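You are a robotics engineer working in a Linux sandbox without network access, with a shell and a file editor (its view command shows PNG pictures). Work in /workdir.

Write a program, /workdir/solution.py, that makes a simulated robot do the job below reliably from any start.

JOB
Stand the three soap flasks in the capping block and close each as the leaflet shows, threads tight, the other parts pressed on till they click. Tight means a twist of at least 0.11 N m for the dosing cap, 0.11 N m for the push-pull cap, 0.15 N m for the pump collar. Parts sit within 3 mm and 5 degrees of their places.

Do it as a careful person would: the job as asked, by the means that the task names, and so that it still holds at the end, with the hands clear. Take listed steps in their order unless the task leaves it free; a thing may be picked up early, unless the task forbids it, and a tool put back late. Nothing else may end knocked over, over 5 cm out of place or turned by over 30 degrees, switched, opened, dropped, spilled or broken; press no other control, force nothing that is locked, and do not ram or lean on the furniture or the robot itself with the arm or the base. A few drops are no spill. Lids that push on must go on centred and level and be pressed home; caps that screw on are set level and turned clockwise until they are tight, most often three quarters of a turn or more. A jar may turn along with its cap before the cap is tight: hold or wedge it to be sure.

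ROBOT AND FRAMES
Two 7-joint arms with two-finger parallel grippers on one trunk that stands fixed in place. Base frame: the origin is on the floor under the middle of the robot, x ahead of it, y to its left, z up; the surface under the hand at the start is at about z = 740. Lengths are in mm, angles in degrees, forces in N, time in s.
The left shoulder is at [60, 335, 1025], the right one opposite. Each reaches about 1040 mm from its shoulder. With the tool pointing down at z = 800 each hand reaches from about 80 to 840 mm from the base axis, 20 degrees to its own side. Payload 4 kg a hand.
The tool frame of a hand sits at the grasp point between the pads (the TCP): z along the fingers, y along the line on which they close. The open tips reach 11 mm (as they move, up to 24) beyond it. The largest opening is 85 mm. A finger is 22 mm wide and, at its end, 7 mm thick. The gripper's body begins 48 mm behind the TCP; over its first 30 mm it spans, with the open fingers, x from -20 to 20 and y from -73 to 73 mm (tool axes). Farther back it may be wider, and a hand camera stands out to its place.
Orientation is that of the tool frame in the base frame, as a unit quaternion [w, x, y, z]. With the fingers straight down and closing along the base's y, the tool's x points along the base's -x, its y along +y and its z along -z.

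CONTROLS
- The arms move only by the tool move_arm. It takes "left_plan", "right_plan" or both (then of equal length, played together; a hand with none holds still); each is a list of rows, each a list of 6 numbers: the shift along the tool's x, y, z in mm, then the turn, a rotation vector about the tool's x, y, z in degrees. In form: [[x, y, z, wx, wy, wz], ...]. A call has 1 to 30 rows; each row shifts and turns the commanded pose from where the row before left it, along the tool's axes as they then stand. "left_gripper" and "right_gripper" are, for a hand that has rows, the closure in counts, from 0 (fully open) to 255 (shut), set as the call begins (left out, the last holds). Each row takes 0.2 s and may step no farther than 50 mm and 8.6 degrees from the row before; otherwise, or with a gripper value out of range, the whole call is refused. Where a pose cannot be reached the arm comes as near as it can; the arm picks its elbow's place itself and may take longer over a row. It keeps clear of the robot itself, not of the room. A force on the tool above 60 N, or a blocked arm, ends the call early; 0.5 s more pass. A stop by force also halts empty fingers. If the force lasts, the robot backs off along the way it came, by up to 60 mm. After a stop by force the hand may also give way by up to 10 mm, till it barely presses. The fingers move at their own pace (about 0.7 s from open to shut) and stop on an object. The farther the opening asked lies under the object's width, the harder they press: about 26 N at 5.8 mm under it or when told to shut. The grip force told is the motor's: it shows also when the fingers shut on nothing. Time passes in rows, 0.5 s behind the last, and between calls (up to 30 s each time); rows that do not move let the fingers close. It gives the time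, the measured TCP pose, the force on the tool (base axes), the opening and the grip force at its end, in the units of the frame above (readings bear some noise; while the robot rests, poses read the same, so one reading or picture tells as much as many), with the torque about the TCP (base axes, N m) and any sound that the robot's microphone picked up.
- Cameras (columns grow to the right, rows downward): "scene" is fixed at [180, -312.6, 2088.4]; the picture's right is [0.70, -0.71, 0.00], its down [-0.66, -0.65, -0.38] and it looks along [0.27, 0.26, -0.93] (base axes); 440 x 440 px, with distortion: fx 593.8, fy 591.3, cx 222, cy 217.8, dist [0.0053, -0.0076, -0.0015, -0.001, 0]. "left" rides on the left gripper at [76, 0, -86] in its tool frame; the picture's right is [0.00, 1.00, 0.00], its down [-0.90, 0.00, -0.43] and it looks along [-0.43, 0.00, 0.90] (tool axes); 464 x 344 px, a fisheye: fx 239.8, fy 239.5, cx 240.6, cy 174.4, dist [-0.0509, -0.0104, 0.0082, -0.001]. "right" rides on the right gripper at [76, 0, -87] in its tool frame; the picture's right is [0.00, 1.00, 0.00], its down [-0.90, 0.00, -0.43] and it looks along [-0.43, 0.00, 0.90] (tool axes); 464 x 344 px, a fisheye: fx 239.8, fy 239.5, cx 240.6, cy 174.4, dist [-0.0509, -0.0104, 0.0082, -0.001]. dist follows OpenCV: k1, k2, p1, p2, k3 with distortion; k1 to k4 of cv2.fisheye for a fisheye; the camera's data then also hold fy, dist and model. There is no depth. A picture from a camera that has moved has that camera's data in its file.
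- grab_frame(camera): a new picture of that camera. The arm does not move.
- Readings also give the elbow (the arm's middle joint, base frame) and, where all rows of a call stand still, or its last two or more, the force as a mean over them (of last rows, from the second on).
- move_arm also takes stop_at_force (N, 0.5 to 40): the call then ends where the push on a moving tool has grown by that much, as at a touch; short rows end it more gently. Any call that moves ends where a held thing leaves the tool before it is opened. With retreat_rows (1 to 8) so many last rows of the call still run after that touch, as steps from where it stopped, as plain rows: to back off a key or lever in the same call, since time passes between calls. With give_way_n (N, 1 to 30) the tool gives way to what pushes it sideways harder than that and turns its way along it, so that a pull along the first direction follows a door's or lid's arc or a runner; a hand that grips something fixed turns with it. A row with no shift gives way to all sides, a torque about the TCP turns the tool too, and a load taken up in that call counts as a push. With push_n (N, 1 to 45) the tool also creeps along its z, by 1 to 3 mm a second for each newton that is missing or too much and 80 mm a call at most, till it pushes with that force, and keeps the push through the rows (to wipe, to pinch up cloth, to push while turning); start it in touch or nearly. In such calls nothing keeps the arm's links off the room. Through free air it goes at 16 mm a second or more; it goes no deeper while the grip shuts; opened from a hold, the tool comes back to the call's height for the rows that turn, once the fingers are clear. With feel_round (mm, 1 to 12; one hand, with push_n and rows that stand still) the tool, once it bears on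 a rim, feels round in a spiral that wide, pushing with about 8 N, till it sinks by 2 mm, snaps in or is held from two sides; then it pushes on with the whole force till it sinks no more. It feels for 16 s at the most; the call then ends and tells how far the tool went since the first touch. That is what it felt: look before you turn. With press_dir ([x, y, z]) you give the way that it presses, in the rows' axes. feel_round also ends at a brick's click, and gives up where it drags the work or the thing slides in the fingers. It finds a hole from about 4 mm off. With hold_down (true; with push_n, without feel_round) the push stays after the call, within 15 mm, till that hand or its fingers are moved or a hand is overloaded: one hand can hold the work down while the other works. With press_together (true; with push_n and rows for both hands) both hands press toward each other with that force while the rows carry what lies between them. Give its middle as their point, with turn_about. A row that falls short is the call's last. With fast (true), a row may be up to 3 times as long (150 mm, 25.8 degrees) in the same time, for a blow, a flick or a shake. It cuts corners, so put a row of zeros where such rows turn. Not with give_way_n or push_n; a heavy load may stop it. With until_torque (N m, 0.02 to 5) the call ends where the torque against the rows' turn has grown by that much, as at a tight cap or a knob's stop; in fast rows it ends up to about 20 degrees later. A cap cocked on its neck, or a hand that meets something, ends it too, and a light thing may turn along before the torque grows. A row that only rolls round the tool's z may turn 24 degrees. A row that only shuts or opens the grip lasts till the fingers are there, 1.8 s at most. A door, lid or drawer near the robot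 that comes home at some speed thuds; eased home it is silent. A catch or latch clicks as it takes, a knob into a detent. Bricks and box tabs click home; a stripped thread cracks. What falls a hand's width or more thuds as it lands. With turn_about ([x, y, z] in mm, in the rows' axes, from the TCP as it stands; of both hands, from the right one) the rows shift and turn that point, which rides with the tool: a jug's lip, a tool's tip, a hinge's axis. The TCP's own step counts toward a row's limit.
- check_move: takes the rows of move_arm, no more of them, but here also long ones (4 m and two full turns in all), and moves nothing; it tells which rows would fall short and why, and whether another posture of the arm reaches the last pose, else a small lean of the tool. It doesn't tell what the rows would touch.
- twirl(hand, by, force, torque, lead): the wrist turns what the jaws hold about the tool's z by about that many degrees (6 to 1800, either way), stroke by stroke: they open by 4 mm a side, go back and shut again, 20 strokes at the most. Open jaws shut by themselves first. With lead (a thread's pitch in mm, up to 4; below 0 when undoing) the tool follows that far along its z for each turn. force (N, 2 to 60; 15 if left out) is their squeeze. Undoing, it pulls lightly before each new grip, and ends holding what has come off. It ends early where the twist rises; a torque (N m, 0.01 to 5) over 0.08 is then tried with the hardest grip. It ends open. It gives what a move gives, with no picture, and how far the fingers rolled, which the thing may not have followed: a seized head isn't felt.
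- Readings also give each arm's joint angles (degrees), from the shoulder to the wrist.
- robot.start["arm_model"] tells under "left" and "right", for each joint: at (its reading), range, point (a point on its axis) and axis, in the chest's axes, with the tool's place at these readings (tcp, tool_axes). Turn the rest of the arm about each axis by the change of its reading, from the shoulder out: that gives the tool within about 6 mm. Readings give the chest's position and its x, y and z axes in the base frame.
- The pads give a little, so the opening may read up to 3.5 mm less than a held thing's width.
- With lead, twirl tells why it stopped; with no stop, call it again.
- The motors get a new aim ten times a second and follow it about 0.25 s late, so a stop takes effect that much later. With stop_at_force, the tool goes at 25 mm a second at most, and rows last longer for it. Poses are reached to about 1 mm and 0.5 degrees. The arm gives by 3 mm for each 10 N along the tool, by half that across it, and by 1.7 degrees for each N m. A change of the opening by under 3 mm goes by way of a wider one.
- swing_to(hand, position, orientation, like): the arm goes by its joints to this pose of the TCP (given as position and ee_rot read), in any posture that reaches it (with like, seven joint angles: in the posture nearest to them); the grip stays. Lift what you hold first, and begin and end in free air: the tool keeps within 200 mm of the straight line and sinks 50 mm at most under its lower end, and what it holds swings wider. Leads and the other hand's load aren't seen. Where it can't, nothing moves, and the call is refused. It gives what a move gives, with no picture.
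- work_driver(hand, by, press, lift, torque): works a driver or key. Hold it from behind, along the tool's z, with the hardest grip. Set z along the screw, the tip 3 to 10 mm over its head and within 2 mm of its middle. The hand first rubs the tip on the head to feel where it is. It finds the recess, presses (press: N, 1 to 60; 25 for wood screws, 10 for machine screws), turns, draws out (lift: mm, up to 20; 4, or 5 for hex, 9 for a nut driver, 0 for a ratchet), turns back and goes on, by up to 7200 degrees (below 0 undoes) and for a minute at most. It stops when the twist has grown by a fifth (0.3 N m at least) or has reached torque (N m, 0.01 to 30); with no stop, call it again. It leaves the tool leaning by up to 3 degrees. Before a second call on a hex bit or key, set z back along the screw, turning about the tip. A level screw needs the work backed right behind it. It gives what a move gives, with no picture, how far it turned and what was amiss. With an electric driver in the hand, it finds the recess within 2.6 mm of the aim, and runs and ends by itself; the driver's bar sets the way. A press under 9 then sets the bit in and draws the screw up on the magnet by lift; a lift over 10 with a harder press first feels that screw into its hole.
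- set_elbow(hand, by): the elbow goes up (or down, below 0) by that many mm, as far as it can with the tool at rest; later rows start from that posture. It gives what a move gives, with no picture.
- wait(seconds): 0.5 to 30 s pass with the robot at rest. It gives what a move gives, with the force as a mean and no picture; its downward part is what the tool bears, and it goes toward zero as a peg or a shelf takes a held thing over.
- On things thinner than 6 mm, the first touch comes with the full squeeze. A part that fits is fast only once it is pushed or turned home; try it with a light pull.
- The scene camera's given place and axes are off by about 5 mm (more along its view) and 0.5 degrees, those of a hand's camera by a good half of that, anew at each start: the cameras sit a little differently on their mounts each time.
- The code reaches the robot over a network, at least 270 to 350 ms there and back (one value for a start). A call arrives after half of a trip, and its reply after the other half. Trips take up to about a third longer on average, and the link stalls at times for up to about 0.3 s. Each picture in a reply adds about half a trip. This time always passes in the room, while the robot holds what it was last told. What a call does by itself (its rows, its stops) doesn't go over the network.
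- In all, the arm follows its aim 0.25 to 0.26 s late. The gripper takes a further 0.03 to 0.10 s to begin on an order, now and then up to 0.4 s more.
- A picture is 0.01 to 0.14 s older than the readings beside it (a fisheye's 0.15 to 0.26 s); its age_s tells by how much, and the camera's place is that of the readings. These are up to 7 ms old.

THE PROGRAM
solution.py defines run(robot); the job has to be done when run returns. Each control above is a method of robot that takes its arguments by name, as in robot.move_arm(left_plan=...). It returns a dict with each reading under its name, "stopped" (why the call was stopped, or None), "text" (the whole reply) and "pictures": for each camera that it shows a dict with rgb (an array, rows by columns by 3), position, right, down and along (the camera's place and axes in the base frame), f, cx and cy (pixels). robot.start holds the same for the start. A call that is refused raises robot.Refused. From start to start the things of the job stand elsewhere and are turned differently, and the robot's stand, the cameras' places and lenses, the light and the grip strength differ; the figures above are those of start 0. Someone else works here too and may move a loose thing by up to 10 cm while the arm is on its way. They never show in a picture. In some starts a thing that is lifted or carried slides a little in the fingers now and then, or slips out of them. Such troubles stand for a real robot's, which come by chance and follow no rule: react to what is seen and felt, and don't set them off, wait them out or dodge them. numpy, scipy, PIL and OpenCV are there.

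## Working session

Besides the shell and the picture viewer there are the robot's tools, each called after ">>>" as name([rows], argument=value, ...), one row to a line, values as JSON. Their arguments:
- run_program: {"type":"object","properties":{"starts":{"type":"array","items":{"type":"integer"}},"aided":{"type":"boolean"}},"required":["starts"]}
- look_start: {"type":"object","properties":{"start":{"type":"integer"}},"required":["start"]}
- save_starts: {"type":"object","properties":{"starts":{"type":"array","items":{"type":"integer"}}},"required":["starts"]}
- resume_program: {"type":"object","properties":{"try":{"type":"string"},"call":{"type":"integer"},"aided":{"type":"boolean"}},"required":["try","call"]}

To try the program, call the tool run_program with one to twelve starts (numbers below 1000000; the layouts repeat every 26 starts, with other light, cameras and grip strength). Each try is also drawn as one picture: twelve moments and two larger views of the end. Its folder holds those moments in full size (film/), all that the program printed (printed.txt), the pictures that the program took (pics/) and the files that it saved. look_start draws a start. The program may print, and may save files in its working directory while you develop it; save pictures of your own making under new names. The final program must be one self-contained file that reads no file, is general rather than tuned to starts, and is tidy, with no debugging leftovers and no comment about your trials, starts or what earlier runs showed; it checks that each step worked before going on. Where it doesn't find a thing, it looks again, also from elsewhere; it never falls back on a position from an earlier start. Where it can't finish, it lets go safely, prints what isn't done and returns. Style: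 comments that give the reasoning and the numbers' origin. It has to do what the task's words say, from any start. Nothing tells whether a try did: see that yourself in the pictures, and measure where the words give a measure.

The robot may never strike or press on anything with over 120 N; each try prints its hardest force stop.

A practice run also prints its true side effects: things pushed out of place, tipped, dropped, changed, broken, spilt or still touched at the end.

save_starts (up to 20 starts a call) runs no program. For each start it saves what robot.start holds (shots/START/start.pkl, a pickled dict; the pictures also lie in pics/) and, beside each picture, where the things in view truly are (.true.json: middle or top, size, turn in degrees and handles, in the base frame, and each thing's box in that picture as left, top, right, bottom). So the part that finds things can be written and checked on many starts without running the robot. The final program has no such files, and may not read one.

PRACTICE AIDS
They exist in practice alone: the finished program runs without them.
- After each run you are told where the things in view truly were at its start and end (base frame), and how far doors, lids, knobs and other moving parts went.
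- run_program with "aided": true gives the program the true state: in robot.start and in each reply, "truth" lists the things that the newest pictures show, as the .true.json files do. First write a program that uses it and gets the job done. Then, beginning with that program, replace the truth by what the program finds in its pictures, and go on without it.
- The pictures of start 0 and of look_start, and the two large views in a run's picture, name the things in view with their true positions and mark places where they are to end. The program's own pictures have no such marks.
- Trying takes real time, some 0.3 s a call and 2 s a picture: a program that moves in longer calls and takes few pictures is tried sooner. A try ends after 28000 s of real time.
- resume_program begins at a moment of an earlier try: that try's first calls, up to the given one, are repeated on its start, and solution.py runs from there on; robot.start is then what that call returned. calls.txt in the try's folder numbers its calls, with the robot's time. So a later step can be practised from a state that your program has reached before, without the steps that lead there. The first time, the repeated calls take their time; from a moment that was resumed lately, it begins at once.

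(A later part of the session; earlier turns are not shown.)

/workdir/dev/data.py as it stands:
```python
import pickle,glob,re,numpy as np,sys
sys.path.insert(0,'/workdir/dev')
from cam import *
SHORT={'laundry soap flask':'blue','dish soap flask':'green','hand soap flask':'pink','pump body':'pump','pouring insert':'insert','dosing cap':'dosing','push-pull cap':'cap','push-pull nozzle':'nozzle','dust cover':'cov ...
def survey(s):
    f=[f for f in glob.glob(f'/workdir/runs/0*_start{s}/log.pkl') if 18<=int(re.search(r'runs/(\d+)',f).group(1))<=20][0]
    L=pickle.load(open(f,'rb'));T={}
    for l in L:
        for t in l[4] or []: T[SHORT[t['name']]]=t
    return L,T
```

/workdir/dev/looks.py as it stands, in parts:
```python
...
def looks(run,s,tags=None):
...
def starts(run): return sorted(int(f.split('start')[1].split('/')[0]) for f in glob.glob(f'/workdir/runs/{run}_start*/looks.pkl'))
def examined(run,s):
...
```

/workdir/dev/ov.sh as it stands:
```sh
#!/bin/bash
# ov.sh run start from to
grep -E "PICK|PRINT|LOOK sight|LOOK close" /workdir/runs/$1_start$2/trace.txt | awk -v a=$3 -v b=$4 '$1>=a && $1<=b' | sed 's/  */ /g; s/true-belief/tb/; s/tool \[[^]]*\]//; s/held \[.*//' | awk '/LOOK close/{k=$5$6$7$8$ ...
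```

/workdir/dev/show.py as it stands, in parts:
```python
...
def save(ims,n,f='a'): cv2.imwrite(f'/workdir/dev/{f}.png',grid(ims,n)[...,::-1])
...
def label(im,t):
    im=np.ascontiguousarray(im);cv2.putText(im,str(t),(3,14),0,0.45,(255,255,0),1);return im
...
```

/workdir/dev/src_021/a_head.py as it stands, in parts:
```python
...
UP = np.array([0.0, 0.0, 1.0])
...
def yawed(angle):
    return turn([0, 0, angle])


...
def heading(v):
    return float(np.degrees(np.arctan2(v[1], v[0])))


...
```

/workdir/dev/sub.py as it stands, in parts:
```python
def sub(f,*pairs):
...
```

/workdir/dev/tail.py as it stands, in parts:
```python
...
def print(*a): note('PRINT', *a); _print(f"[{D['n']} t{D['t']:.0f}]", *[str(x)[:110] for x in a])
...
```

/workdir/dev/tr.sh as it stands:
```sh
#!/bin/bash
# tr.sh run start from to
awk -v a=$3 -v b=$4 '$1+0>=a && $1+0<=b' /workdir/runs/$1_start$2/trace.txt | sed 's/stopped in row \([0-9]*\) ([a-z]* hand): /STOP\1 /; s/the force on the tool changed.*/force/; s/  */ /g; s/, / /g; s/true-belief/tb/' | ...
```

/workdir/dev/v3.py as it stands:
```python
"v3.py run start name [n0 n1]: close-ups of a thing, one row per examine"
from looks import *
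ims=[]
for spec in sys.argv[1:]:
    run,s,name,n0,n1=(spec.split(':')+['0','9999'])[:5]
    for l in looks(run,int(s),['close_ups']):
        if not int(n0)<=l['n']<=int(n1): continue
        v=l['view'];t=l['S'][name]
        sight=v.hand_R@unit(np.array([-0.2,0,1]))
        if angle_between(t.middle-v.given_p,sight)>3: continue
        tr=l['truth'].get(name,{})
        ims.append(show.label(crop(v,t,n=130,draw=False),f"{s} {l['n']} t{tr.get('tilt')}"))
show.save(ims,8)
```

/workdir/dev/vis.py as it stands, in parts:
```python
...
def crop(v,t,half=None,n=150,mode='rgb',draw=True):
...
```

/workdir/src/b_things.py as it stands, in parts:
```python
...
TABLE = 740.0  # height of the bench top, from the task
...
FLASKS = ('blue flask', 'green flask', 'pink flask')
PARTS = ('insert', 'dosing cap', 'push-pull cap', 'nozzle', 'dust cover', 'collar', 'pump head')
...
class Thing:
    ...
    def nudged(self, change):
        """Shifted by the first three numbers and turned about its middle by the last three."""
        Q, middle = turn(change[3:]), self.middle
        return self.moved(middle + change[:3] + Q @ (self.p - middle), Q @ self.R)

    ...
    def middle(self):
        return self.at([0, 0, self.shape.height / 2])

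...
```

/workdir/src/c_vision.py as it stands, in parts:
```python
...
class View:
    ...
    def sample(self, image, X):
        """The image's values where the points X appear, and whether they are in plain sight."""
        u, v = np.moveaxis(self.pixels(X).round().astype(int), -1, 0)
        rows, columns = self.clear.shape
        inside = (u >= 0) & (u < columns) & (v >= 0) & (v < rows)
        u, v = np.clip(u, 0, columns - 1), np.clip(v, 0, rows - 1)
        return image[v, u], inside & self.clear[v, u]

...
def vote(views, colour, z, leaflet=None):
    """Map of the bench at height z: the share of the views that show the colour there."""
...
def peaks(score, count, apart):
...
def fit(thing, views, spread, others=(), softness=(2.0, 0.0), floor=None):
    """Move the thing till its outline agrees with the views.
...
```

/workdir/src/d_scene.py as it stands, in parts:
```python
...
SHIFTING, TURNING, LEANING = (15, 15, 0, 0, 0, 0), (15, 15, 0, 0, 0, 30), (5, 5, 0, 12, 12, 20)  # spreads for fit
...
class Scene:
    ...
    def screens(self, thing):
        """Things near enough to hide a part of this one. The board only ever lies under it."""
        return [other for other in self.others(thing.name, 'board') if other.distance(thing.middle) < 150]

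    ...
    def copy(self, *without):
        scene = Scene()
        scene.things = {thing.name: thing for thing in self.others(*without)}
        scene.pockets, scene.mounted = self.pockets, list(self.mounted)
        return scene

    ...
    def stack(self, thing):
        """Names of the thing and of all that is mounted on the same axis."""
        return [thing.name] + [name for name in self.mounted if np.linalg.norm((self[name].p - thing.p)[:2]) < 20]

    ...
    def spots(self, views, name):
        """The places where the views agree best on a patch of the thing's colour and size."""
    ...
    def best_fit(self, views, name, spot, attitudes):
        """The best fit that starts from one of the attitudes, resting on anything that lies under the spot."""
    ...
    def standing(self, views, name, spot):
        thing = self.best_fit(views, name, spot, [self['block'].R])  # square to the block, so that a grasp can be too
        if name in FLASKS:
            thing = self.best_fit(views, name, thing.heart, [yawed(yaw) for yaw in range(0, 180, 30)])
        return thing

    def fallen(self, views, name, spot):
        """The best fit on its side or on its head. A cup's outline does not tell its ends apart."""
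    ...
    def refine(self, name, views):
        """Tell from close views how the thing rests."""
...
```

View /workdir/dev/a.png

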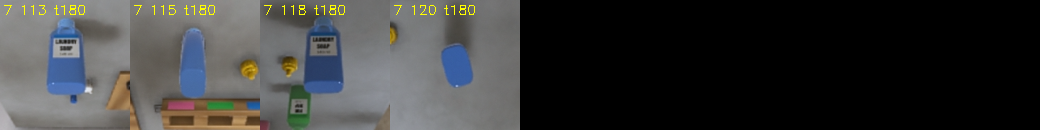

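```bash
cd /workdir/dev; cat vis.py | head -40; cat > t8.py <<'E'
from looks import *
for run,s in (('036',7),('032',None)):
  for s in ([s] if s is not None else starts(run)):
    for g in examined(run,s):
        name=g[0]['name']
        if name not in FLASKS: continue
        S=g[-1]['S'];views=[l['view'] for l in g];tr=g[-1]['truth'].get(name)
        was=S[name]
        S.refine(name,views);t=S[name]
        f=t.nudged(np.r_[0,0,0,0,0,180]) if t.tilt>45 else t.nudged(np.r_[0,0,0,180*t.R[:,0]])
        f=fit(f,views,TURNING,S.screens(t),(3,1.5,0))
        print(run,s,g[0]['n'],name,'true tilt',tr and tr.get('tilt'),'fit',round(t.tilt),t.middle.round(1),round(t.match,2),'flipped',f.middle.round(1),round(f.match,2), tr and np.round(tr.get('center',tr.get('middle',0)),1))
E
python t8.py; python v3.py 036:7:"blue flask":60:73
```

```text
import sys;sys.path.insert(0,'/workdir/dev')
from data import *
import show,time,os
exec(''.join(open(f'/workdir/src/{f}.py').read() for f in ('a_head','b_things','c_vision','d_scene')))
np.set_printoptions(precision=2,suppress=True,linewidth=170)
NAME={'blue':'blue flask','green':'green flask','pink':'pink flask','pump':'pump','insert':'insert','dosing':'dosing cap','cap':'push-pull cap','nozzle':'nozzle','cover':'dust cover','collar':'collar','head':'pump head','board':'board','leaflet':'leaflet'}
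def qR(q): return Rotation.from_quat([q[1],q[2],q[3],q[0]]).as_matrix()
def mkviews(L,cams=None,bal=True):
    cams=cams or {};V=[]
    for n,c,p,r,T in L:
        if c=='scene': continue
        if c not in cams: cams[c]=Camera(p)
        v=View(cams[c],p,np.array(r[c+'_position']),qR(r[c+'_ee_rot']),r[c+'_gripper_width']);v.name=n;v.hand=c;v.truth={NAME[SHORT[t['name']]]:t for t in T or []};V.append(v)
    if bal:
        for c in cams: balance(cams[c],[v for v in V if v.hand==c])
    return V,cams
def true_thing(n,t):
    c=np.array(t['centre'],float);R=yawed(t['yaw'])
    if n=='pump head': R=yawed(t['yaw']-90); c=c-R@[9.5,0,0]
    if n=='board': return Thing(n,[c[0],c[1],740],yawed(t['yaw']+90))
    if n=='leaflet': R=yawed(t['yaw']+90); return Thing(n,np.r_[c[:2],740]-R@[96,0,0],R)
    return Thing(n,np.r_[c[:2],t['foot_top_z'][0]],R)
def load(s):
    L,T=survey(s);V,cams=mkviews(L)
    return V,cams,{NAME[k]:t for k,t in T.items()}
def crop(v,t,half=None,n=150,mode='rgb',draw=True):
    o=Outline(v,t,0);half=half or 0.75*max(t.shape.height,2*t.shape.radius)
    g=np.linspace(-half,half,n);X,Y=np.meshgrid(g,g)
    P=o.eye+np.dstack([X,Y,np.full_like(X,o.range)])@o.axes.T
    uv=v.pixels(P).astype('f4')
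    src=v.rgb/v.camera.cast if mode=='rgb' else np.dstack([v.likeness(t.shape.colour)*255]*3)
    src=src*np.where(v.clear,1,0.6)[...,None]+np.where(v.clear,0,1)[...,None]*np.array([0,0,50])
    im=np.clip(cv2.remap(src.astype('f4'),uv[...,0],uv[...,1],cv2.INTER_CUBIC),0,255).astype('u1')
    if draw:
        o.xy=np.c_[X.ravel(),Y.ravel()];d=o.distance(t).reshape(n,n)
        im[(np.abs(d)<half/n)&((np.add(*np.indices((n,n)))//3)%2==0)]=(255,0,255)
    return im
036 7 66 blue flask true tilt 90 fit 90 [779.  277.2 756.8] 0.42 flipped [784.2 283.8 756.8] 0.8 0
036 7 113 blue flask true tilt 180 fit 0 [460.5 -57.5 800. ] 0.48 flipped [460.7 -57.9 800. ] 0.88 0
036 7 148 blue flask true tilt 180 fit 0 [460.7 -57.7 800. ] 0.48 flipped [460.8 -58.  800. ] 0.88 0
036 7 172 blue flask true tilt 180 fit 0 [661.2  84.3 835.5] 0.64 flipped [664.1  83.4 835.5] 0.27 0
032 2 57 blue flask true tilt 90 fit 90 [722.5 320.5 766. ] 0.84 flipped [726.7 322.5 766. ] 0.63 0
032 2 79 blue flask true tilt 90 fit 90 [479.5 219.8 766. ] 0.83 flipped [485.2 219.8 766. ] 0.63 0
032 2 102 blue flask true tilt 0 fit 0 [480.7 220.5 800. ] 0.77 flipped [481.4 220.  800. ] 0.42 0
032 2 202 pink flask true tilt 90 fit 90 [610.3 256.2 766. ] 0.83 flipped [607.4 268.4 766. ] 0.57 0
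032 2 235 pink flask true tilt 90 fit 90 [697.4 215.6 756.8] 0.83 flipped [693.5 237.7 756.8] 0.56 0
032 2 256 pink flask true tilt 90 fit 90 [480.  219.8 756.8] 0.85 flipped [502.4 219.9 756.8] 0.61 0
032 2 279 pink flask true tilt 0 fit 0 [479.2 220.  800. ] 0.8 flipped [479.4 218.5 800. ] 0.41 0
032 20 147 green flask true tilt 90 fit 90 [668.9 224.5 766. ] 0.8 flipped [671.5 243.  766. ] 0.58 0
032 20 180 green flask true tilt 90 fit 90 [459.3  60.1 766. ] 0.78 flipped [471.5  59.9 766. ] 0.53 0
032 20 203 green flask true tilt 0 fit 0 [458.1  62.7 800. ] 0.68 flipped [457.9  61.2 800. ] 0.34 0
032 113 185 green flask true tilt 90 fit 90 [688.7 387.8 766. ] 0.81 flipped [698.8 395.5 766. ] 0.56 0
032 113 210 green flask true tilt 0 fit 0 [479.4 219.6 800. ] 0.8 flipped [479.4 217.9 800. ] 0.38 0
032 113 266 pink flask true tilt 90 fit 90 [593.8 438.  766. ] 0.8 flipped [594.8 448.4 766. ] 0.55 0
032 113 287 pink flask true tilt 0 fit 0 [480.1 219.3 800. ] 0.77 flipped [479.9 218.  800. ] 0.41 0
```

View /workdir/dev/a.png

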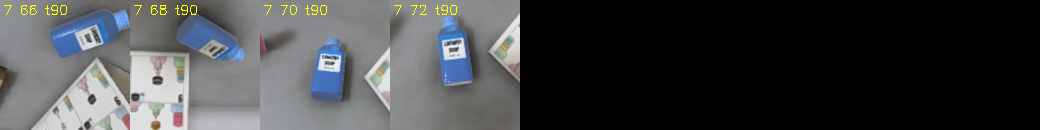

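```bash
cd /workdir/dev; cat sub.py; cat > e.py <<'E'
from sub import sub
sub('d_scene',("""        if name in ('insert', 'dust cover', 'pump head'):  # these look different on their heads
""","""        if name not in PARTS:  # a long thing fits passably end for end too, and a fit cannot turn that far
            fits.append(self.best_fit(views, name, fits[0].heart, [yawed(180) @ fits[0].R]))
        if name in ('insert', 'dust cover', 'pump head'):  # these look different on their heads
"""))
E
python e.py; python t8.py | head -3; cd ..; dev/ov.sh 036 6 0 2000 | grep -v "LOOK sight" | tail -50
```

```text
def sub(f,*pairs):
    f='/workdir/src/'+f+'.py';s=open(f).read()
    for a,b in pairs:
        if isinstance(a,tuple):
            i=s.index(a[0]);j=s.index(a[1],i) if a[1] else len(s);s=s[:i]+b+s[j:]
        else:
            assert a in s,(f,a);s=s.replace(a,b)
    open(f,'w').write(s)
036 7 66 blue flask true tilt 90 fit 90 [784.2 283.8 756.8] 0.81 flipped [780.1 278.5 756.8] 0.44 0
036 7 113 blue flask true tilt 180 fit 0 [460.5 -57.5 800. ] 0.48 flipped [460.7 -57.9 800. ] 0.88 0
036 7 148 blue flask true tilt 180 fit 0 [460.7 -57.7 800. ] 0.48 flipped [460.8 -58.  800. ] 0.88 0
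109 t328 LOOK close_ups blue flask tb [-0.2 -0.3 0. ]  tilt 0 yaw 90.0 foot 748.0
111 t337 PICK green flask left lean 24/24 cost 12 open 48 from [493.8 226.8 740. ] tilt 0 to [660.2 100.8 748. ] 
127 t377 PICK pink flask left lean 0/0 cost 13 open 48 from [563.8 169.9 740. ] tilt 0 to [660.2 16.6 748. ] 
141 t412 PICK insert right lean 24/24 cost 21 open 30 from [ 523. -230.8 740. ] tilt 0 to [660.2 185.3 859. ] 
157 t450 PICK dosing cap right lean 50/40 cost 19 open 50 from [ 446.7 -159.4 780. ] tilt 180 to [ 420. -100. 758.] 
172 t494 LOOK close_ups dosing cap tb [-1. 4. -1.]  tilt 89 yaw -89.0 foot 732.0
178 t508 PICK dosing cap right lean 0/0 cost 2 open 50 from [420.4 -95.2 758. ] tilt 90 to [ 480. -100. 758.] 
192 t543 LOOK close_ups dosing cap tb [ 1. 0. -1.]  tilt 89 yaw -90.0 foot 732.0
198 t558 PICK dosing cap right lean 44/46 cost 14 open 50 from [481.4 -99.9 758. ] tilt 90 to [ 480. -100. 740.] 
224 t664 LOOK close_ups dosing cap tb [0. 0. 0.]  tilt 0 yaw -77.0 foot 740.0
230 t685 PICK dosing cap left lean 0/0 cost 3 open 50 from [479.9 -99.6 740. ] tilt 0 to [660.2 185.3 854. ] 
266 t777 PICK push-pull cap right lean 46/46 cost 18 open 44 from [ 942.5 -219.7 740. ] tilt 0 to [660. 99.4 853. ] 
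308 t879 PICK nozzle right lean 36/36 cost 13 open 32 from [745.6 -29.4 740. ] tilt 0 to [660. 99.4 876. ] 
318 t901 PRINT DROP nozzle [671.3 88.3 922.8]
320 t904 PRINT nozzle: the nozzle slipped out of the fingers
343 t970 LOOK close_ups nozzle tb [ 0.7 0.3 -1.2]  tilt 89 yaw 33.0 foot 736.0
351 t1002 PICK nozzle right lean 15/0 cost 33 open 22 from [756.4 -56. 749.2] tilt 90 to [ 489. -140. 749.2] 
359 t1018 PRINT nozzle: the fingers closed to 14 mm, which is not the nozzle
383 t1085 LOOK close_ups nozzle tb [-0.3 0.5 -1.2]  tilt 89 yaw 33.0 foot 736.0
402 t1154 LOOK close_ups nozzle tb [20.6 0.3 -1.2]  tilt 89 yaw -150.0 foot 736.0
423 t1216 LOOK close_ups nozzle tb [18.6 4.8 -0.2]  tilt 88 yaw -160.0 foot 739.0
443 t1277 LOOK close_ups nozzle tb [ 9.1 1. -1.2]  tilt 89 yaw -164.0 foot 736.0
463 t1340 LOOK close_ups nozzle tb [ 4.5 0.9 -0.2]  tilt 88 yaw 27.0 foot 738.0
483 t1404 LOOK close_ups nozzle tb [ 3.7 -0.6 -1.2]  tilt 89 yaw 21.0 foot 736.0
503 t1466 LOOK close_ups nozzle tb [ 2.7 -1. -1.2]  tilt 89 yaw 21.0 foot 736.0
523 t1530 LOOK close_ups nozzle tb [ 2.8 -1.4 -1.2]  tilt 89 yaw 21.0 foot 736.0
543 t1592 LOOK close_ups nozzle tb [ 2. -0.1 -1.2]  tilt 89 yaw 21.0 foot 736.0
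552 t1625 PRINT nozzle: the nozzle could not be gripped as it has to be
577 t1703 LOOK close_ups nozzle tb [ 0.6 -0.3 -1.2]  tilt 89 yaw 21.0 foot 736.0
589 t1749 LOOK close_ups nozzle tb [ 0.4 -1.1 -1.2]  tilt 89 yaw 21.0 foot 736.0
605 t1810 LOOK close_ups nozzle tb [ 2.3 -0.6 -1.2]  tilt 89 yaw 21.0 foot 736.0
623 t1867 LOOK close_ups nozzle tb [ 2. -0.1 -1.2]  tilt 89 yaw 21.0 foot 736.0
641 t1924 LOOK close_ups nozzle tb [ 2.1 -0.1 -1.2]  tilt 89 yaw 21.0 foot 736.0
659 t1982 LOOK close_ups nozzle tb [ 2.2 0. -1.2]  tilt 89 yaw 21.0 foot 736.0
677 t2039 LOOK close_ups nozzle tb [ 2.3 0. -1.2]  tilt 89 yaw 21.0 foot 736.0
695 t2100 LOOK close_ups nozzle tb [ 2.4 0. -1.2]  tilt 89 yaw 20.0 foot 736.0
713 t2158 LOOK close_ups nozzle tb [ 2.2 0.1 -1.2]  tilt 89 yaw 21.0 foot 736.0
730 t2213 LOOK close_ups nozzle tb [ 2. 0.1 -1.2]  tilt 89 yaw 20.0 foot 736.0
739 t2249 PRINT nozzle: the nozzle could not be gripped as it has to be
764 t2314 LOOK close_ups nozzle tb [ 0.7 -0.3 -1.2]  tilt 89 yaw 20.0 foot 736.0
783 t2374 LOOK close_ups nozzle tb [ 2.6 -0.7 -1.2]  tilt 89 yaw 20.0 foot 736.0
801 t2431 LOOK close_ups nozzle tb [ 2.3 -0.2 -1.2]  tilt 89 yaw 20.0 foot 736.0
819 t2488 LOOK close_ups nozzle tb [ 2.5 -0.6 -1.2]  tilt 89 yaw 20.0 foot 736.0
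837 t2546 LOOK close_ups nozzle tb [ 2.5 -0.5 -1.2]  tilt 89 yaw 19.0 foot 736.0
855 t2606 LOOK close_ups nozzle tb [ 2.6 -0.5 -1.2]  tilt 89 yaw 19.0 foot 736.0
873 t2664 LOOK close_ups nozzle tb [ 2.7 -0.7 -1.2]  tilt 89 yaw 19.0 foot 736.0
891 t2722 LOOK close_ups nozzle tb [ 2.4 -0.2 -1.2]  tilt 89 yaw 19.0 foot 736.0
909 t2780 LOOK close_ups nozzle tb [ 2.5 -0.5 -1.2]  tilt 89 yaw 19.0 foot 736.0
917 t2815 PRINT nozzle: the nozzle could not be gripped as it has to be
919 t2822 PRINT Not done: nozzle, dust cover, pump, collar, pump head.
```

```bash
cd /workdir; dev/tr.sh 036 6 351 360 200; dev/tr.sh 036 6 392 402 200; dev/tr.sh 036 6 470 484 200; cd dev; python v3.py 036:6:nozzle:340:352 036:6:nozzle:400:410 036:6:nozzle:420:430 036:6:nozzle:480:490; cat > t9.py <<'E'
from looks import *
for l in looks('036',6,['close_ups']):
    if l['n'] in (343,402,423,443,483,909):
        S=l['S'];print(l['n'],[(n,S[n].middle.round(0),round(heading(S[n].R[:,2] if n=='nozzle' else S[n].R[:,0]))) for n in ('nozzle','block','board','tube','ring','peg')], l['truth']['nozzle']['centre'])
E
python t9.py
```

```text
351 t1002 LOOK close_ups nozzle tb [ 0.7 0.3 -1.2] tool [ 0.7 -0.1 1.3] tilt 89 yaw 33.0 foot 736.0
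351 t1002 == MOUNT nozzle
351 t1002 PICK nozzle right lean 15/0 cost 33 open 22 from [756.4 -56. 749.2] tilt 90 to [ 489. -140. 749.2] held [-7. 0. 24.]
352 t1005 . mo r set_opening<travel 1 [716.6 -76.4 853.6] e [ 0.2 -0.1 -0.1] F [0.5 0.0 0.2] Tz 0.01 w 22.8 0.0 
353 t1010 . sw r travel<sight 0 [755.4 -65.7 805.6] e [ 0.4 -0.4 -0. ] F [-0.8 0.2 0.7] Tz 0.0 w 22.8 0.0 
354 t1010 LOOK sight nozzle tb [ 0.7 -0.4 -1.2] tool [ 0.7 -0.1 1.3] tilt 89 yaw 33.0 foot 736.0
354 t1010 TRACK nozzle match 0.83 False
355 t1012 . sw r take_hold<pick 0 [754.4 -64.9 790.5] e [-0.5 0.5 -0.1] F [1.2 -0.1 0.5] Tz -0.03 w 22.8 0.0 
356 t1013 . mo r take_hold<pick 5 [755.1 -64.9 772.8] e [0.2 0.5 0.4] F [0.3 -0.1 -0.5] Tz -0.02 w 22.8 0.1 
357 t1015 . mo r set_opening<grip 1 [755.2 -64.7 774.2] e [0.3 0.7 1.8] F [-0.1 0.6 2.8] Tz 0.01 w 13.5 43.0 
358 t1016 . mo r set_opening<release 1 [755.6 -65.1 772.6] e [0.7 0.3 0.2] F [-0.6 -0.3 -0.8] Tz 0.02 w 26.4 0.1 
359 t1018 . mo r rise<grip 4 [754.2 -66.2 832.4] e [-0.7 -0.8 0. ] F [1.4 0.0 -0.1] Tz -0.04 w 26.4 0.1 
359 t1018 PRINT nozzle: the fingers closed to 14 mm which is not the nozzle
360 t1019 . mo r rise<free_hands 2 [753.8 -65.5 862.9] e [-1.1 -0.1 0.5] F [-0.3 0.5 -0.1] Tz -0.01 w 26.4 0.0 
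392 t1129 . mo r set_opening<travel 1 [717.9 -76.4 853.8] e [0.5 0.1 0.1] F [0.1 0.4 -0.4] Tz 0.01 w 0.2 33.1 
393 t1131 . sw r travel<fingertips_on 0 [765.2 -62.7 807.8] e [ 0.2 0.5 -0.4] F [-1.0 -0.2 -1.0] Tz 0.0 w 0.2 33.4 
394 t1132 . sw r fingertips_on<drag 0 [764.8 -62.4 798.5] e [-0.2 0.8 0.3] F [0.3 0.2 -0.1] Tz -0.02 w 0.2 33.2 
395 t1135 . mo r bear_down<fingertips_on 12 [764.9 -63.6 781.6] e [-0.1 -0.4 5.4] F [-0.1 -0.5 1.3] Tz 0.02 w 0.2 33.4 STOP12 force
396 t1142 . mo r drag<make_room 27 [729.4 -72.9 777.9] e [ 3.1 1.1 -3.7] F [0.2 -0.2 4.9] Tz -0.05 w 0.2 32.3 
397 t1143 . mo r rise<drag 3 [727.1 -73.0 819.2] e [-2.3 -0.1 -3.7] F [-0.2 0.2 0.1] Tz -0.01 w 0.2 32.8 
398 t1144 . mo r rise<travel 2 [728.1 -73.6 850.2] e [-1.3 -0.7 -2.7] F [0.7 -0.4 -0.1] Tz -0.02 w 0.2 33.4 
399 t1146 . mo r set_opening<travel 1 [728.4 -73.0 849.5] e [-1. -0.1 -3.4] F [-0.7 -0.5 0.6] Tz -0.01 w 85.3 0.0 
400 t1148 . sw r travel<close_ups 0 [728.2 -72.6 900.6] e [-0.2 0.4 0.6] F [-0.3 -0.4 -0.4] Tz -0.02 w 85.3 0.0 
401 t1154 . sw r travel<close_ups 0 [715.2 -65.5 862.7] e [ 0.3 0.3 -0.2] F [0.3 0.3 -0.6] Tz 0.01 w 85.3 0.0 
402 t1154 LOOK close_ups nozzle tb [20.6 0.3 -1.2] tool [-12.5 14.8 7.1] tilt 89 yaw -150.0 foot 736.0
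470 t1367 LOOK close_ups nozzle tb [ 4.5 0.9 -0.2] tool [-0.7 -4.5 0.5] tilt 88 yaw 27.0 foot 738.0
471 t1374 . sw r travel<close_ups 0 [668.7 -92.6 853.0] e [ 0.1 0.3 -0.7] F [-0.3 0.6 -0.3] Tz -0.01 w 85.3 0.0 
472 t1374 LOOK close_ups nozzle tb [ 4.5 0.9 -0.2] tool [4.5 0.3 0.6] tilt 88 yaw 27.0 foot 738.0
473 t1382 . mo r set_opening<travel 1 [668.8 -92.6 853.2] e [ 0.2 0.3 -0.5] F [0.3 0.4 0.9] Tz -0.02 w 0.0 33.4 
474 t1384 . sw r travel<fingertips_on 0 [715.7 -79.5 859.6] e [ 0.2 -0.1 -0.4] F [0.6 0.3 -0.2] Tz 0.0 w 0.0 32.9 
475 t1386 . sw r travel<fingertips_on 0 [715.9 -78.8 806.4] e [ 0.4 0.6 -0. ] F [0.7 -0.3 0.7] Tz -0.02 w 0.0 33.1 
476 t1387 . sw r fingertips_on<drag 0 [715.5 -79.2 797.2] e [-0. 0.2 0.8] F [-0.2 -0.1 1.2] Tz -0.04 w 0.0 33.5 
477 t1390 . mo r bear_down<fingertips_on 12 [716.4 -78.8 781.2] e [0.9 0.6 6.8] F [-0.5 0.5 0.8] Tz 0.0 w 0.0 33.3 STOP12 force
478 t1392 . mo r drag<make_room 4 [711.9 -79.5 780.0] e [ 0.5 -0.7 -1.2] F [1.0 -1.5 3.4] Tz -0.01 w 0.0 33.2 
479 t1393 . mo r rise<drag 3 [711.1 -77.7 821.3] e [-0.8 1.8 -3.7] F [0.2 0.1 0.3] Tz 0.06 w 0.0 33.7 
480 t1396 . mo r set_opening<travel 1 [710.6 -77.9 820.5] e [-1.3 1.6 -4.5] F [-0.2 1.1 0.2] Tz 0.02 w 85.4 0.1 
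481 t1397 . sw r travel<close_ups 0 [687.3 -86.6 899.8] e [ 0. 0.3 -0.2] F [0.0 -0.3 -0.5] Tz -0.01 w 85.4 0.0 
482 t1404 . sw r travel<close_ups 0 [704.6 -70.2 863.2] e [-0.2 0.7 0.3] F [-0.1 0.3 -0.6] Tz -0.01 w 85.4 0.0 
483 t1404 LOOK close_ups nozzle tb [ 3.7 -0.6 -1.2] tool [-2.3 2.2 2.4] tilt 89 yaw 21.0 foot 736.0
484 t1406 . sw r travel<close_ups 0 [704.7 -69.8 900.2] e [0.1 0.4 0.2] F [0.4 -0.7 0.4] Tz -0.01 w 85.4 0.0 
343 [('nozzle', array([761., -64., 749.]), 119), ('block', array([660., 101., 758.]), 0), ('board', array([ 673., -181.,  745.]), -4), ('tube', array([ 736., -248.,  794.]), 0), ('ring', array([ 612., -114.,  756.]), 0), ('peg', array([ 669., -243.,  758.]), 0)] [762.0, -64.0, 748.0]
402 [('nozzle', array([723., -74., 749.]), 122), ('block', array([660., 101., 758.]), 0), ('board', array([ 673., -181.,  745.]), -4), ('tube', array([ 736., -248.,  794.]), 0), ('ring', array([ 612., -114.,  756.]), 0), ('peg', array([ 669., -243.,  758.]), 0)] [744.0, -74.0, 748.0]
423 [('nozzle', array([713., -81., 749.]), -63), ('block', array([660., 101., 758.]), 0), ('board', array([ 673., -181.,  745.]), -4), ('tube', array([ 736., -248.,  794.]), 0), ('ring', array([ 612., -114.,  756.]), 0), ('peg', array([ 669., -243.,  758.]), 0)] [732.0, -76.0, 749.0]
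443 [('nozzle', array([714., -80., 749.]), 111), ('block', array([660., 101., 758.]), 0), ('board', array([ 673., -181.,  745.]), -4), ('tube', array([ 736., -248.,  794.]), 0), ('ring', array([ 612., -114.,  756.]), 0), ('peg', array([ 669., -243.,  758.]), 0)] [723.0, -79.0, 748.0]
483 [('nozzle', array([713., -79., 749.]), 109), ('block', array([660., 101., 758.]), 0), ('board', array([ 673., -181.,  745.]), -4), ('tube', array([ 736., -248.,  794.]), 0), ('ring', array([ 612., -114.,  756.]), 0), ('peg', array([ 669., -243.,  758.]), 0)] [717.0, -80.0, 748.0]
909 [('nozzle', array([714., -79., 749.]), 107), ('block', array([660., 101., 758.]), 0), ('board', array([ 673., -181.,  745.]), -4), ('tube', array([ 736., -248.,  794.]), 0), ('ring', array([ 612., -114.,  756.]), 0), ('peg', array([ 669., -243.,  758.]), 0)] [716.0, -80.0, 748.0]
```

View /workdir/dev/a.png

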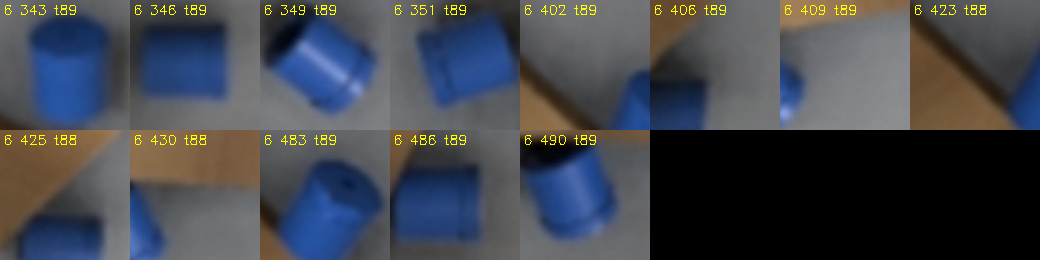

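```bash
cd /workdir; dev/ov.sh 036 12 40 300 | head -30; cd dev; cat st2.py; cat > t9.py <<'E'
from looks import *
ims=[]
for l in looks('036',12):
    if 68<l['n']<110:
        tr=l['truth'].get('pump head')
        if tr and l['tag']=='overview':
            t=Thing('pump head',np.array(tr['centre'])-UP*12);v=l['view']
            ims.append(show.label(crop(v,t,half=70,n=200,draw=False),f"{l['n']}"))
            print(l['n'],tr)
show.save(ims[:8],4)
E
python t9.py | head -3
```

```text
56 t160 PICK pump head right lean 24/24 cost 14 open 40 from [778.8 -21.4 740. ] tilt 0 to [480. 100. 740.] 
59 t177 LOOK sight pump head tb [ 0.5 -0.2 0. ]  tilt 0 yaw -62.0 foot 740.0
66 t192 PRINT DROP pump head [481.8 100.2 779.9]
68 t195 PRINT blue flask: the pump head slipped out of the fingers
93 t263 LOOK close_ups pump head tb [229.2 340.7 8. ]  tilt 75 yaw 15.0 foot 733.0
121 t346 LOOK close_ups pump head tb [231.4 410.3 8. ]  tilt 75 yaw 15.0 foot 733.0
147 t461 PRINT blue flask: nowhere to be seen: pump head
171 t528 LOOK close_ups pump head tb [229.7 348. 8. ]  tilt 75 yaw 15.0 foot 733.0
209 t644 PRINT blue flask: nowhere to be seen: pump head
231 t709 LOOK close_ups pump head tb [239.7 348.1 9.5]  tilt 75 yaw 15.0 foot 733.0
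259 t786 LOOK close_ups pump head tb [235.4 362.3 8. ]  tilt 75 yaw 15.0 foot 733.0
285 t900 PRINT blue flask: nowhere to be seen: pump head
287 t911 PRINT Not done: blue flask, green flask, pink flask, insert, dosing cap, push-pull cap, nozzle, dust cover, pump, collar, pump head.
from st1 import *
job=setup(0);P=job.planner;name='green flask'
for n in FLASKS+PARTS:
    if n!=name: job.scene.things.pop(n)
print(job.scene['block'].p, job.scene['board'].p, job.scene['leaflet'].p)
for roll in (0,90):
  for xy in ((818,459),(700,380),(480,300),(470,50),(400,-300),(800,-300),(850,100),(560,-450)):
    t0=time.time();out=[]
    for yaw in range(0,360,45):
        t=lay(job,name,xy,yaw,90,roll)
        if min(o.distance(t.at(t.shape.points)).min() for o in job.scene.others(name))<0: out.append('x');continue
        out.append(desc(P.to_seat(t) or P.aside(t)))
    print(roll,xy,' '.join(out),'%.0fs'%(time.time()-t0))
74 {'name': 'pump head', 'centre': [501.0, 116.0, 760.0], 'size': [26.0, 45.0, 24.0], 'yaw': 15.0, 'tilt': 75, 'foot_top_z': [733.0, 787.0]}
76 {'name': 'pump head', 'centre': [501.0, 116.0, 760.0], 'size': [26.0, 45.0, 24.0], 'yaw': 15.0, 'tilt': 75, 'foot_top_z': [733.0, 787.0]}
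78 {'name': 'pump head', 'centre': [501.0, 116.0, 760.0], 'size': [26.0, 45.0, 24.0], 'yaw': 15.0, 'tilt': 75, 'foot_top_z': [733.0, 787.0]}
```

View /workdir/dev/a.png

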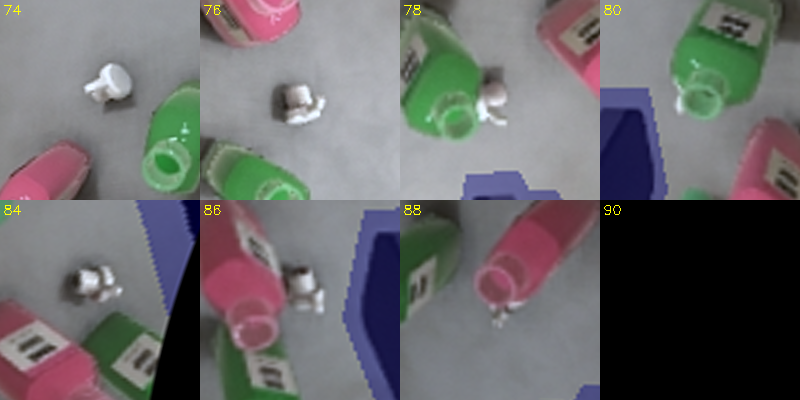

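```bash
cd /workdir/dev; cat > t9.py <<'E'
from looks import *
L=[l for l in looks('036',12,['overview']) if 68<l['n']<93]
views=[l['view'] for l in L];S=L[-1]['S'];name='pump head'
del S.things[name]
z=TABLE+5+.6*24
votes=vote(views,'white',z,S['leaflet'])
score=cv2.GaussianBlur(votes,(0,0),1.3)-cv2.GaussianBlur(votes,(0,0),6)
print(peaks(score,8,25));print(S.spots(views,name))
for sp in S.spots(views,name)+[np.array([501,116,z])]:
    a=S.standing(views,name,sp);b=S.fallen(views,name,sp);print(sp,a.middle,a.match,b.middle,b.match)
ims=[np.clip(np.dstack([votes]*3)*400,0,255).astype('u1')[::-1,::-1],np.clip(np.dstack([score]*3)*800,0,255).astype('u1')[::-1,::-1]]
ims=[cv2.resize(i,(464,344)) for i in ims]
ims+=[v.rgb.astype('u1') for v in views[4:6]]
show.save(ims,2)
E
python t9.py
```

```text
[(0.5221372842788696, array([ 280., -224.])), (0.49174144864082336, array([ 280., -196.])), (0.45864060521125793, array([ 280., -152.])), (0.41669151186943054, array([ 280., -304.])), (0.38374990224838257, array([ 280., -256.])), (0.37378746271133423, array([ 876., -548.])), (0.30002886056900024, array([ 284., -280.])), (0.29449790716171265, array([ 816., -224.]))]
[array([ 280. , -224. ,  759.4]), array([ 280. , -196. ,  759.4]), array([ 280. , -152. ,  759.4])]
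[ 280.  -224.   759.4] [ 271.78 -224.71  752.  ] 0.27874329686164856 [ 261.64 -229.24  750.49] 0.32435211539268494
[ 280.  -196.   759.4] [ 271.74 -197.51  752.  ] 0.2443259060382843 [ 259.47 -198.24  750.49] 0.2835305333137512
[ 280.  -152.   759.4] [ 273.55 -159.62  752.  ] 0.1491931974887848 [ 260.98 -150.58  752.  ] 0.3237578272819519
[501.  116.  759.4] [498.63 120.74 752.  ] 0.2234182059764862 [501.49 122.55 750.49] 0.3203909397125244
```

View /workdir/dev/a.png

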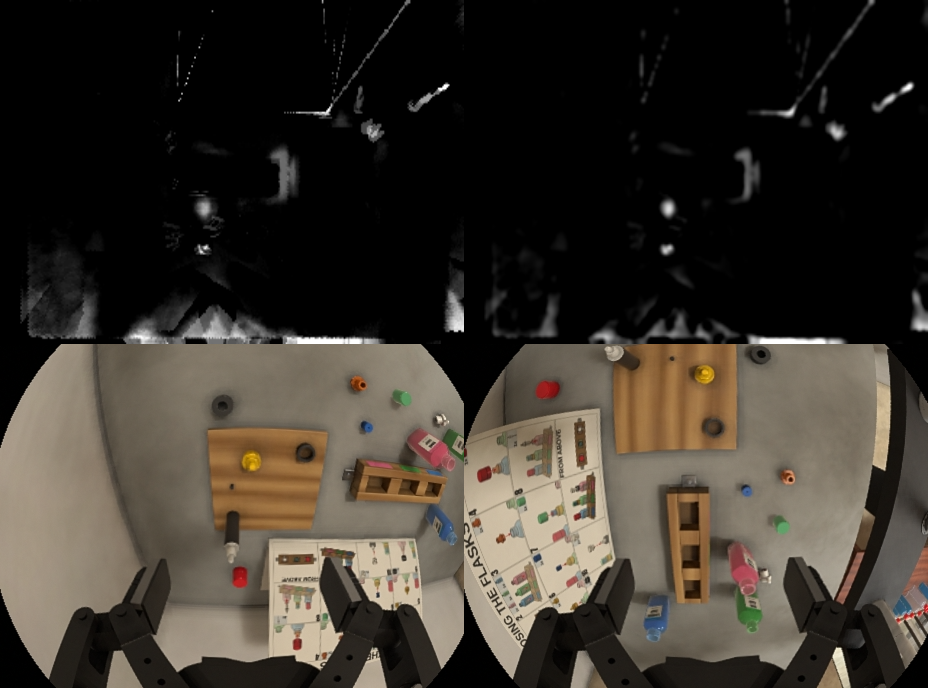

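```bash
cd /workdir/dev; cat > t9.py <<'E'
from looks import *
ims=[]
for run,s in (('036',12),('036',0),('036',2),('036',4),('036',5),('036',6),('036',7),('036',8)):
    L=[l for l in looks(run,s,['overview'])];S=L[-1]['S'];views=[l['view'] for l in L[:8]]
    b=S['block'].p
    X=np.stack(np.broadcast_arrays(b[0]+np.arange(-500,520,4.)[:,None],b[1]+np.arange(-660,660,4.)[None],TABLE),-1)
    st=[]
    for v in views:
        rgb,ok=v.sample(v.rgb/v.camera.cast,X);rgb=rgb.copy();rgb[~ok]=np.nan;st.append(rgb)
    im=np.nan_to_num(np.nanmedian(st,0)).clip(0,255).astype('u1')
    for x in (-400,-350): im[(x+500)//4,::4]=(255,0,0)
    ims.append(show.label(np.ascontiguousarray(im[::-1,::-1]),f'{s} {b[0]:.0f} {b[1]:.0f}'))
show.save(ims,4)
E
python t9.py 2>/dev/null
```

```text
(no output)
```

View /workdir/dev/a.png

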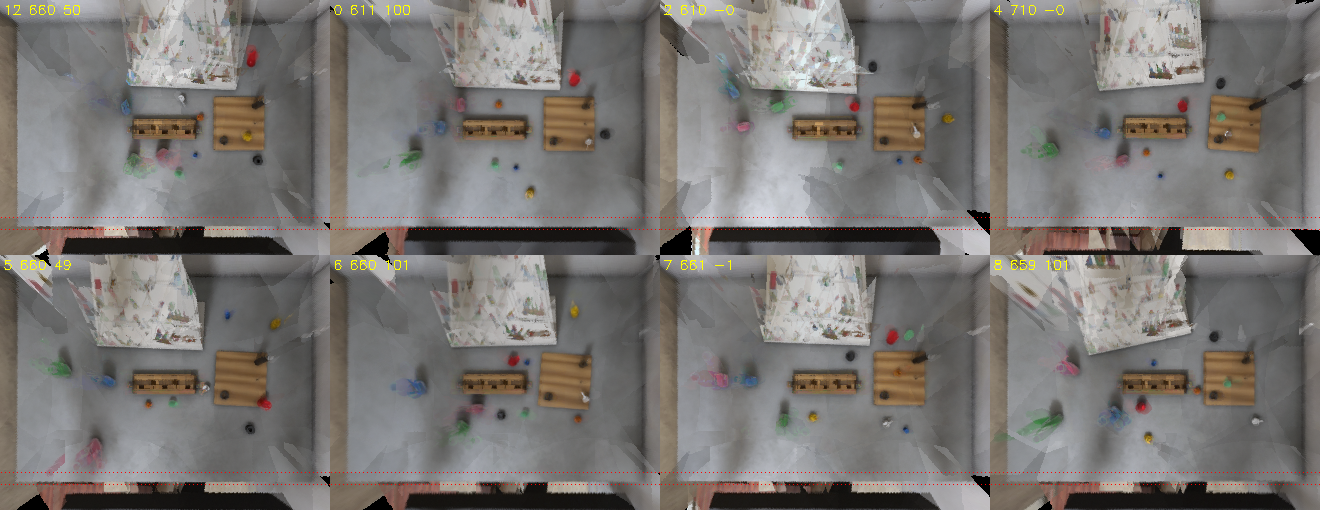

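```bash
cd /workdir; dev/tr.sh 036 4 172 192 220; cat dev/st1.py
```

```text
172 t560 . mo l rise<let_go 5 [710.6 92.0 918.3] e [ 0. 1.5 -0. ] F [-0.2 -0.2 0.8] Tz 0.0 w 48.3 0.0 
173 t560 LOOK confirm blue flask tb [0.3 0.4 0. ] tool [-0.4 -0.3 -0.3] tilt 0 yaw -90.0 foot 748.0
173 t560 TRACK blue flask match 0.89 ('err' array([-1.1 -0.1 -0. ]))
173 t560 == MOUNT green flask
173 t560 PICK green flask left lean 24/24 cost 17 open 48 from [627.7 404.7 740. ] tilt 0 to [709.8 -0.4 748. ] held [30.7 0. 77.3]
174 t568 . sw l travel<sight 0 [625.0 403.0 940.1] e [0.1 0.2 0.1] F [-0.5 0.2 0.8] Tz 0.0 w 48.3 0.0 
175 t569 . sw l travel<sight 0 [624.7 402.9 910.2] e [-0.2 0.1 -0.3] F [-0.2 -0.2 -0.5] Tz 0.01 w 48.3 0.1 
176 t569 LOOK sight green flask tb [ 1.3 -0.7 -0. ] tool [-0.6 -1.3 0.3] tilt 0 yaw -145.0 foot 740.0
176 t569 TRACK green flask match 0.69 ('err' array([0.7 1.2 0. ]))
177 t571 . sw l take_hold<pick 0 [625.6 402.6 895.4] e [-0.1 -0.5 -0.1] F [-0.6 -0.7 0.5] Tz 0.0 w 48.3 0.0 
178 t576 . mo l take_hold<pick 19 [626.1 404.0 822.3] e [ 0.4 0.9 -0.8] F [1.0 0.0 0.4] Tz 0.01 w 48.3 0.1 
179 t577 . mo l set_opening<grip 1 [626.8 403.5 822.9] e [ 1.1 0.4 -0.2] F [0.9 0.0 0.0] Tz -0.03 w 33.8 28.6 
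180 t579 . mo l rise<pick 5 [626.5 403.3 908.6] e [ 0.8 0.2 -1.9] F [-0.7 0.6 -1.4] Tz 0.0 w 33.8 28.7 
181 t579 REFUSED swing_to it found no way there; nothing moved
182 t589 . sw l travel<set_on 0 [713.2 229.0 887.9] e [-0.2 -0.2 0.4] F [-0.5 -0.3 -1.2] Tz 0.01 w 33.8 29.2 
183 t589 REFUSED swing_to it found no way there; nothing moved
184 t594 . sw l travel<set_on 0 [725.6 115.7 883.2] e [ 0.6 0.8 -0. ] F [1.4 1.4 -0.9] Tz -0.01 w 33.8 28.9 
185 t597 . sw l travel<set_on 0 [735.6 90.0 886.1] e [25.8 87.9 -2.2] F [2.6 0.4 -1.1] Tz 0.03 w 33.8 28.9 stopped (left hand): the arm was blocked (hand on something outside); the commanded pose is now the measured o ('
185 t597 PRINT green flask: the hand has run into something
186 t599 . mo l rise<free_hands 5 [734.3 89.0 970.8] e [-1.3 -1. -1.2] F [0.1 1.2 -2.3] Tz -0.04 w 33.8 28.9 
187 t605 . sw l travel<set_down 0 [478.0 221.5 980.0] e [-0.1 -0.1 0. ] F [-0.2 1.0 -2.0] Tz 0.03 w 33.8 28.3 
188 t607 . sw l travel<set_down 0 [477.8 221.3 912.2] e [-0.3 -0.3 -0.1] F [-0.6 0.5 -1.5] Tz -0.04 w 33.8 29.2 
189 t611 . mo l set_down<put_down 16 [478.6 221.8 853.1] e [0.5 0.2 0.8] F [-0.1 -0.1 -1.5] Tz 0.01 w 33.8 28.8 
190 t616 . mo l bear_down<set_down 22 [477.7 222.2 826.4] e [-0.4 0.6 16.1] F [-0.3 0.0 1.4] Tz -0.07 w 33.8 28.4 STOP16 force
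191 t617 . mo l set_opening<release 1 [477.7 222.2 826.4] e [0. 0. 0.] F [-0.1 0.2 0.4] Tz -0.03 w 48.4 0.1 
192 t619 . mo l rise<let_go 5 [477.5 221.5 910.9] e [-0.2 -0.7 0.4] F [0.4 0.0 -0.7] Tz -0.03 w 48.4 0.1 
"plans for a thing put in a given attitude"
from mock import *
def setup(n):
    job=Job(Robot(n));S=job.scene
    for k,(p,R) in SC[n][0].items(): S.things[k]=Thing(k,p,R)
    S.pockets=SC[n][1]
    for arm in job.arms: arm.q=arm.exact(job.park_posture(arm));arm.parked=True
    return job
def lay(job,name,xy,yaw,tilt,roll=90):
    R=yawed(yaw)@turn([0,tilt,0])@yawed(roll)
    t=Thing(name,np.r_[xy,760]-R[:,2]*SHAPES[name].height/2,R).resting(TABLE);job.scene[name]=t;return t
def desc(plan):
    if not plan: return '-'
    l=lambda R:round(angle_between(R[:,2],-UP))
    return f"{plan.arm.name[0]}{l(plan.pick.posture.R)}/{l(plan.place.posture.R)}>{plan.place.thing.tilt:.0f}w{plan.width:.0f}c{plan.cost:.0f}"
if __name__=='__main__':
    job=setup(0);P=job.planner
    for name,tilt,roll in [('insert',109,90),('insert',73,90),('insert',180,0),('push-pull cap',119,90),('push-pull cap',90,90),('pump head',73,73),('pump head',180,0),('nozzle',90,90),('collar',90,0),('dosing cap',90,0),('blue flask',90,90),('pump',106,90),('pump',83,90)]:
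        if len(sys.argv)>1 and name not in sys.argv[1:]: continue
        xy=P.free_spots(job.scene[name])[0][1][:2];old=job.scene[name];t0=time.time();out=[]
        for yaw in (180,90,0):
            t=lay(job,name,xy,yaw,tilt,roll);out.append(desc(P.to_seat(t) or P.aside(t)))
        print(name,tilt,xy,out,'%.0fs'%(time.time()-t0));job.scene[name]=old
```

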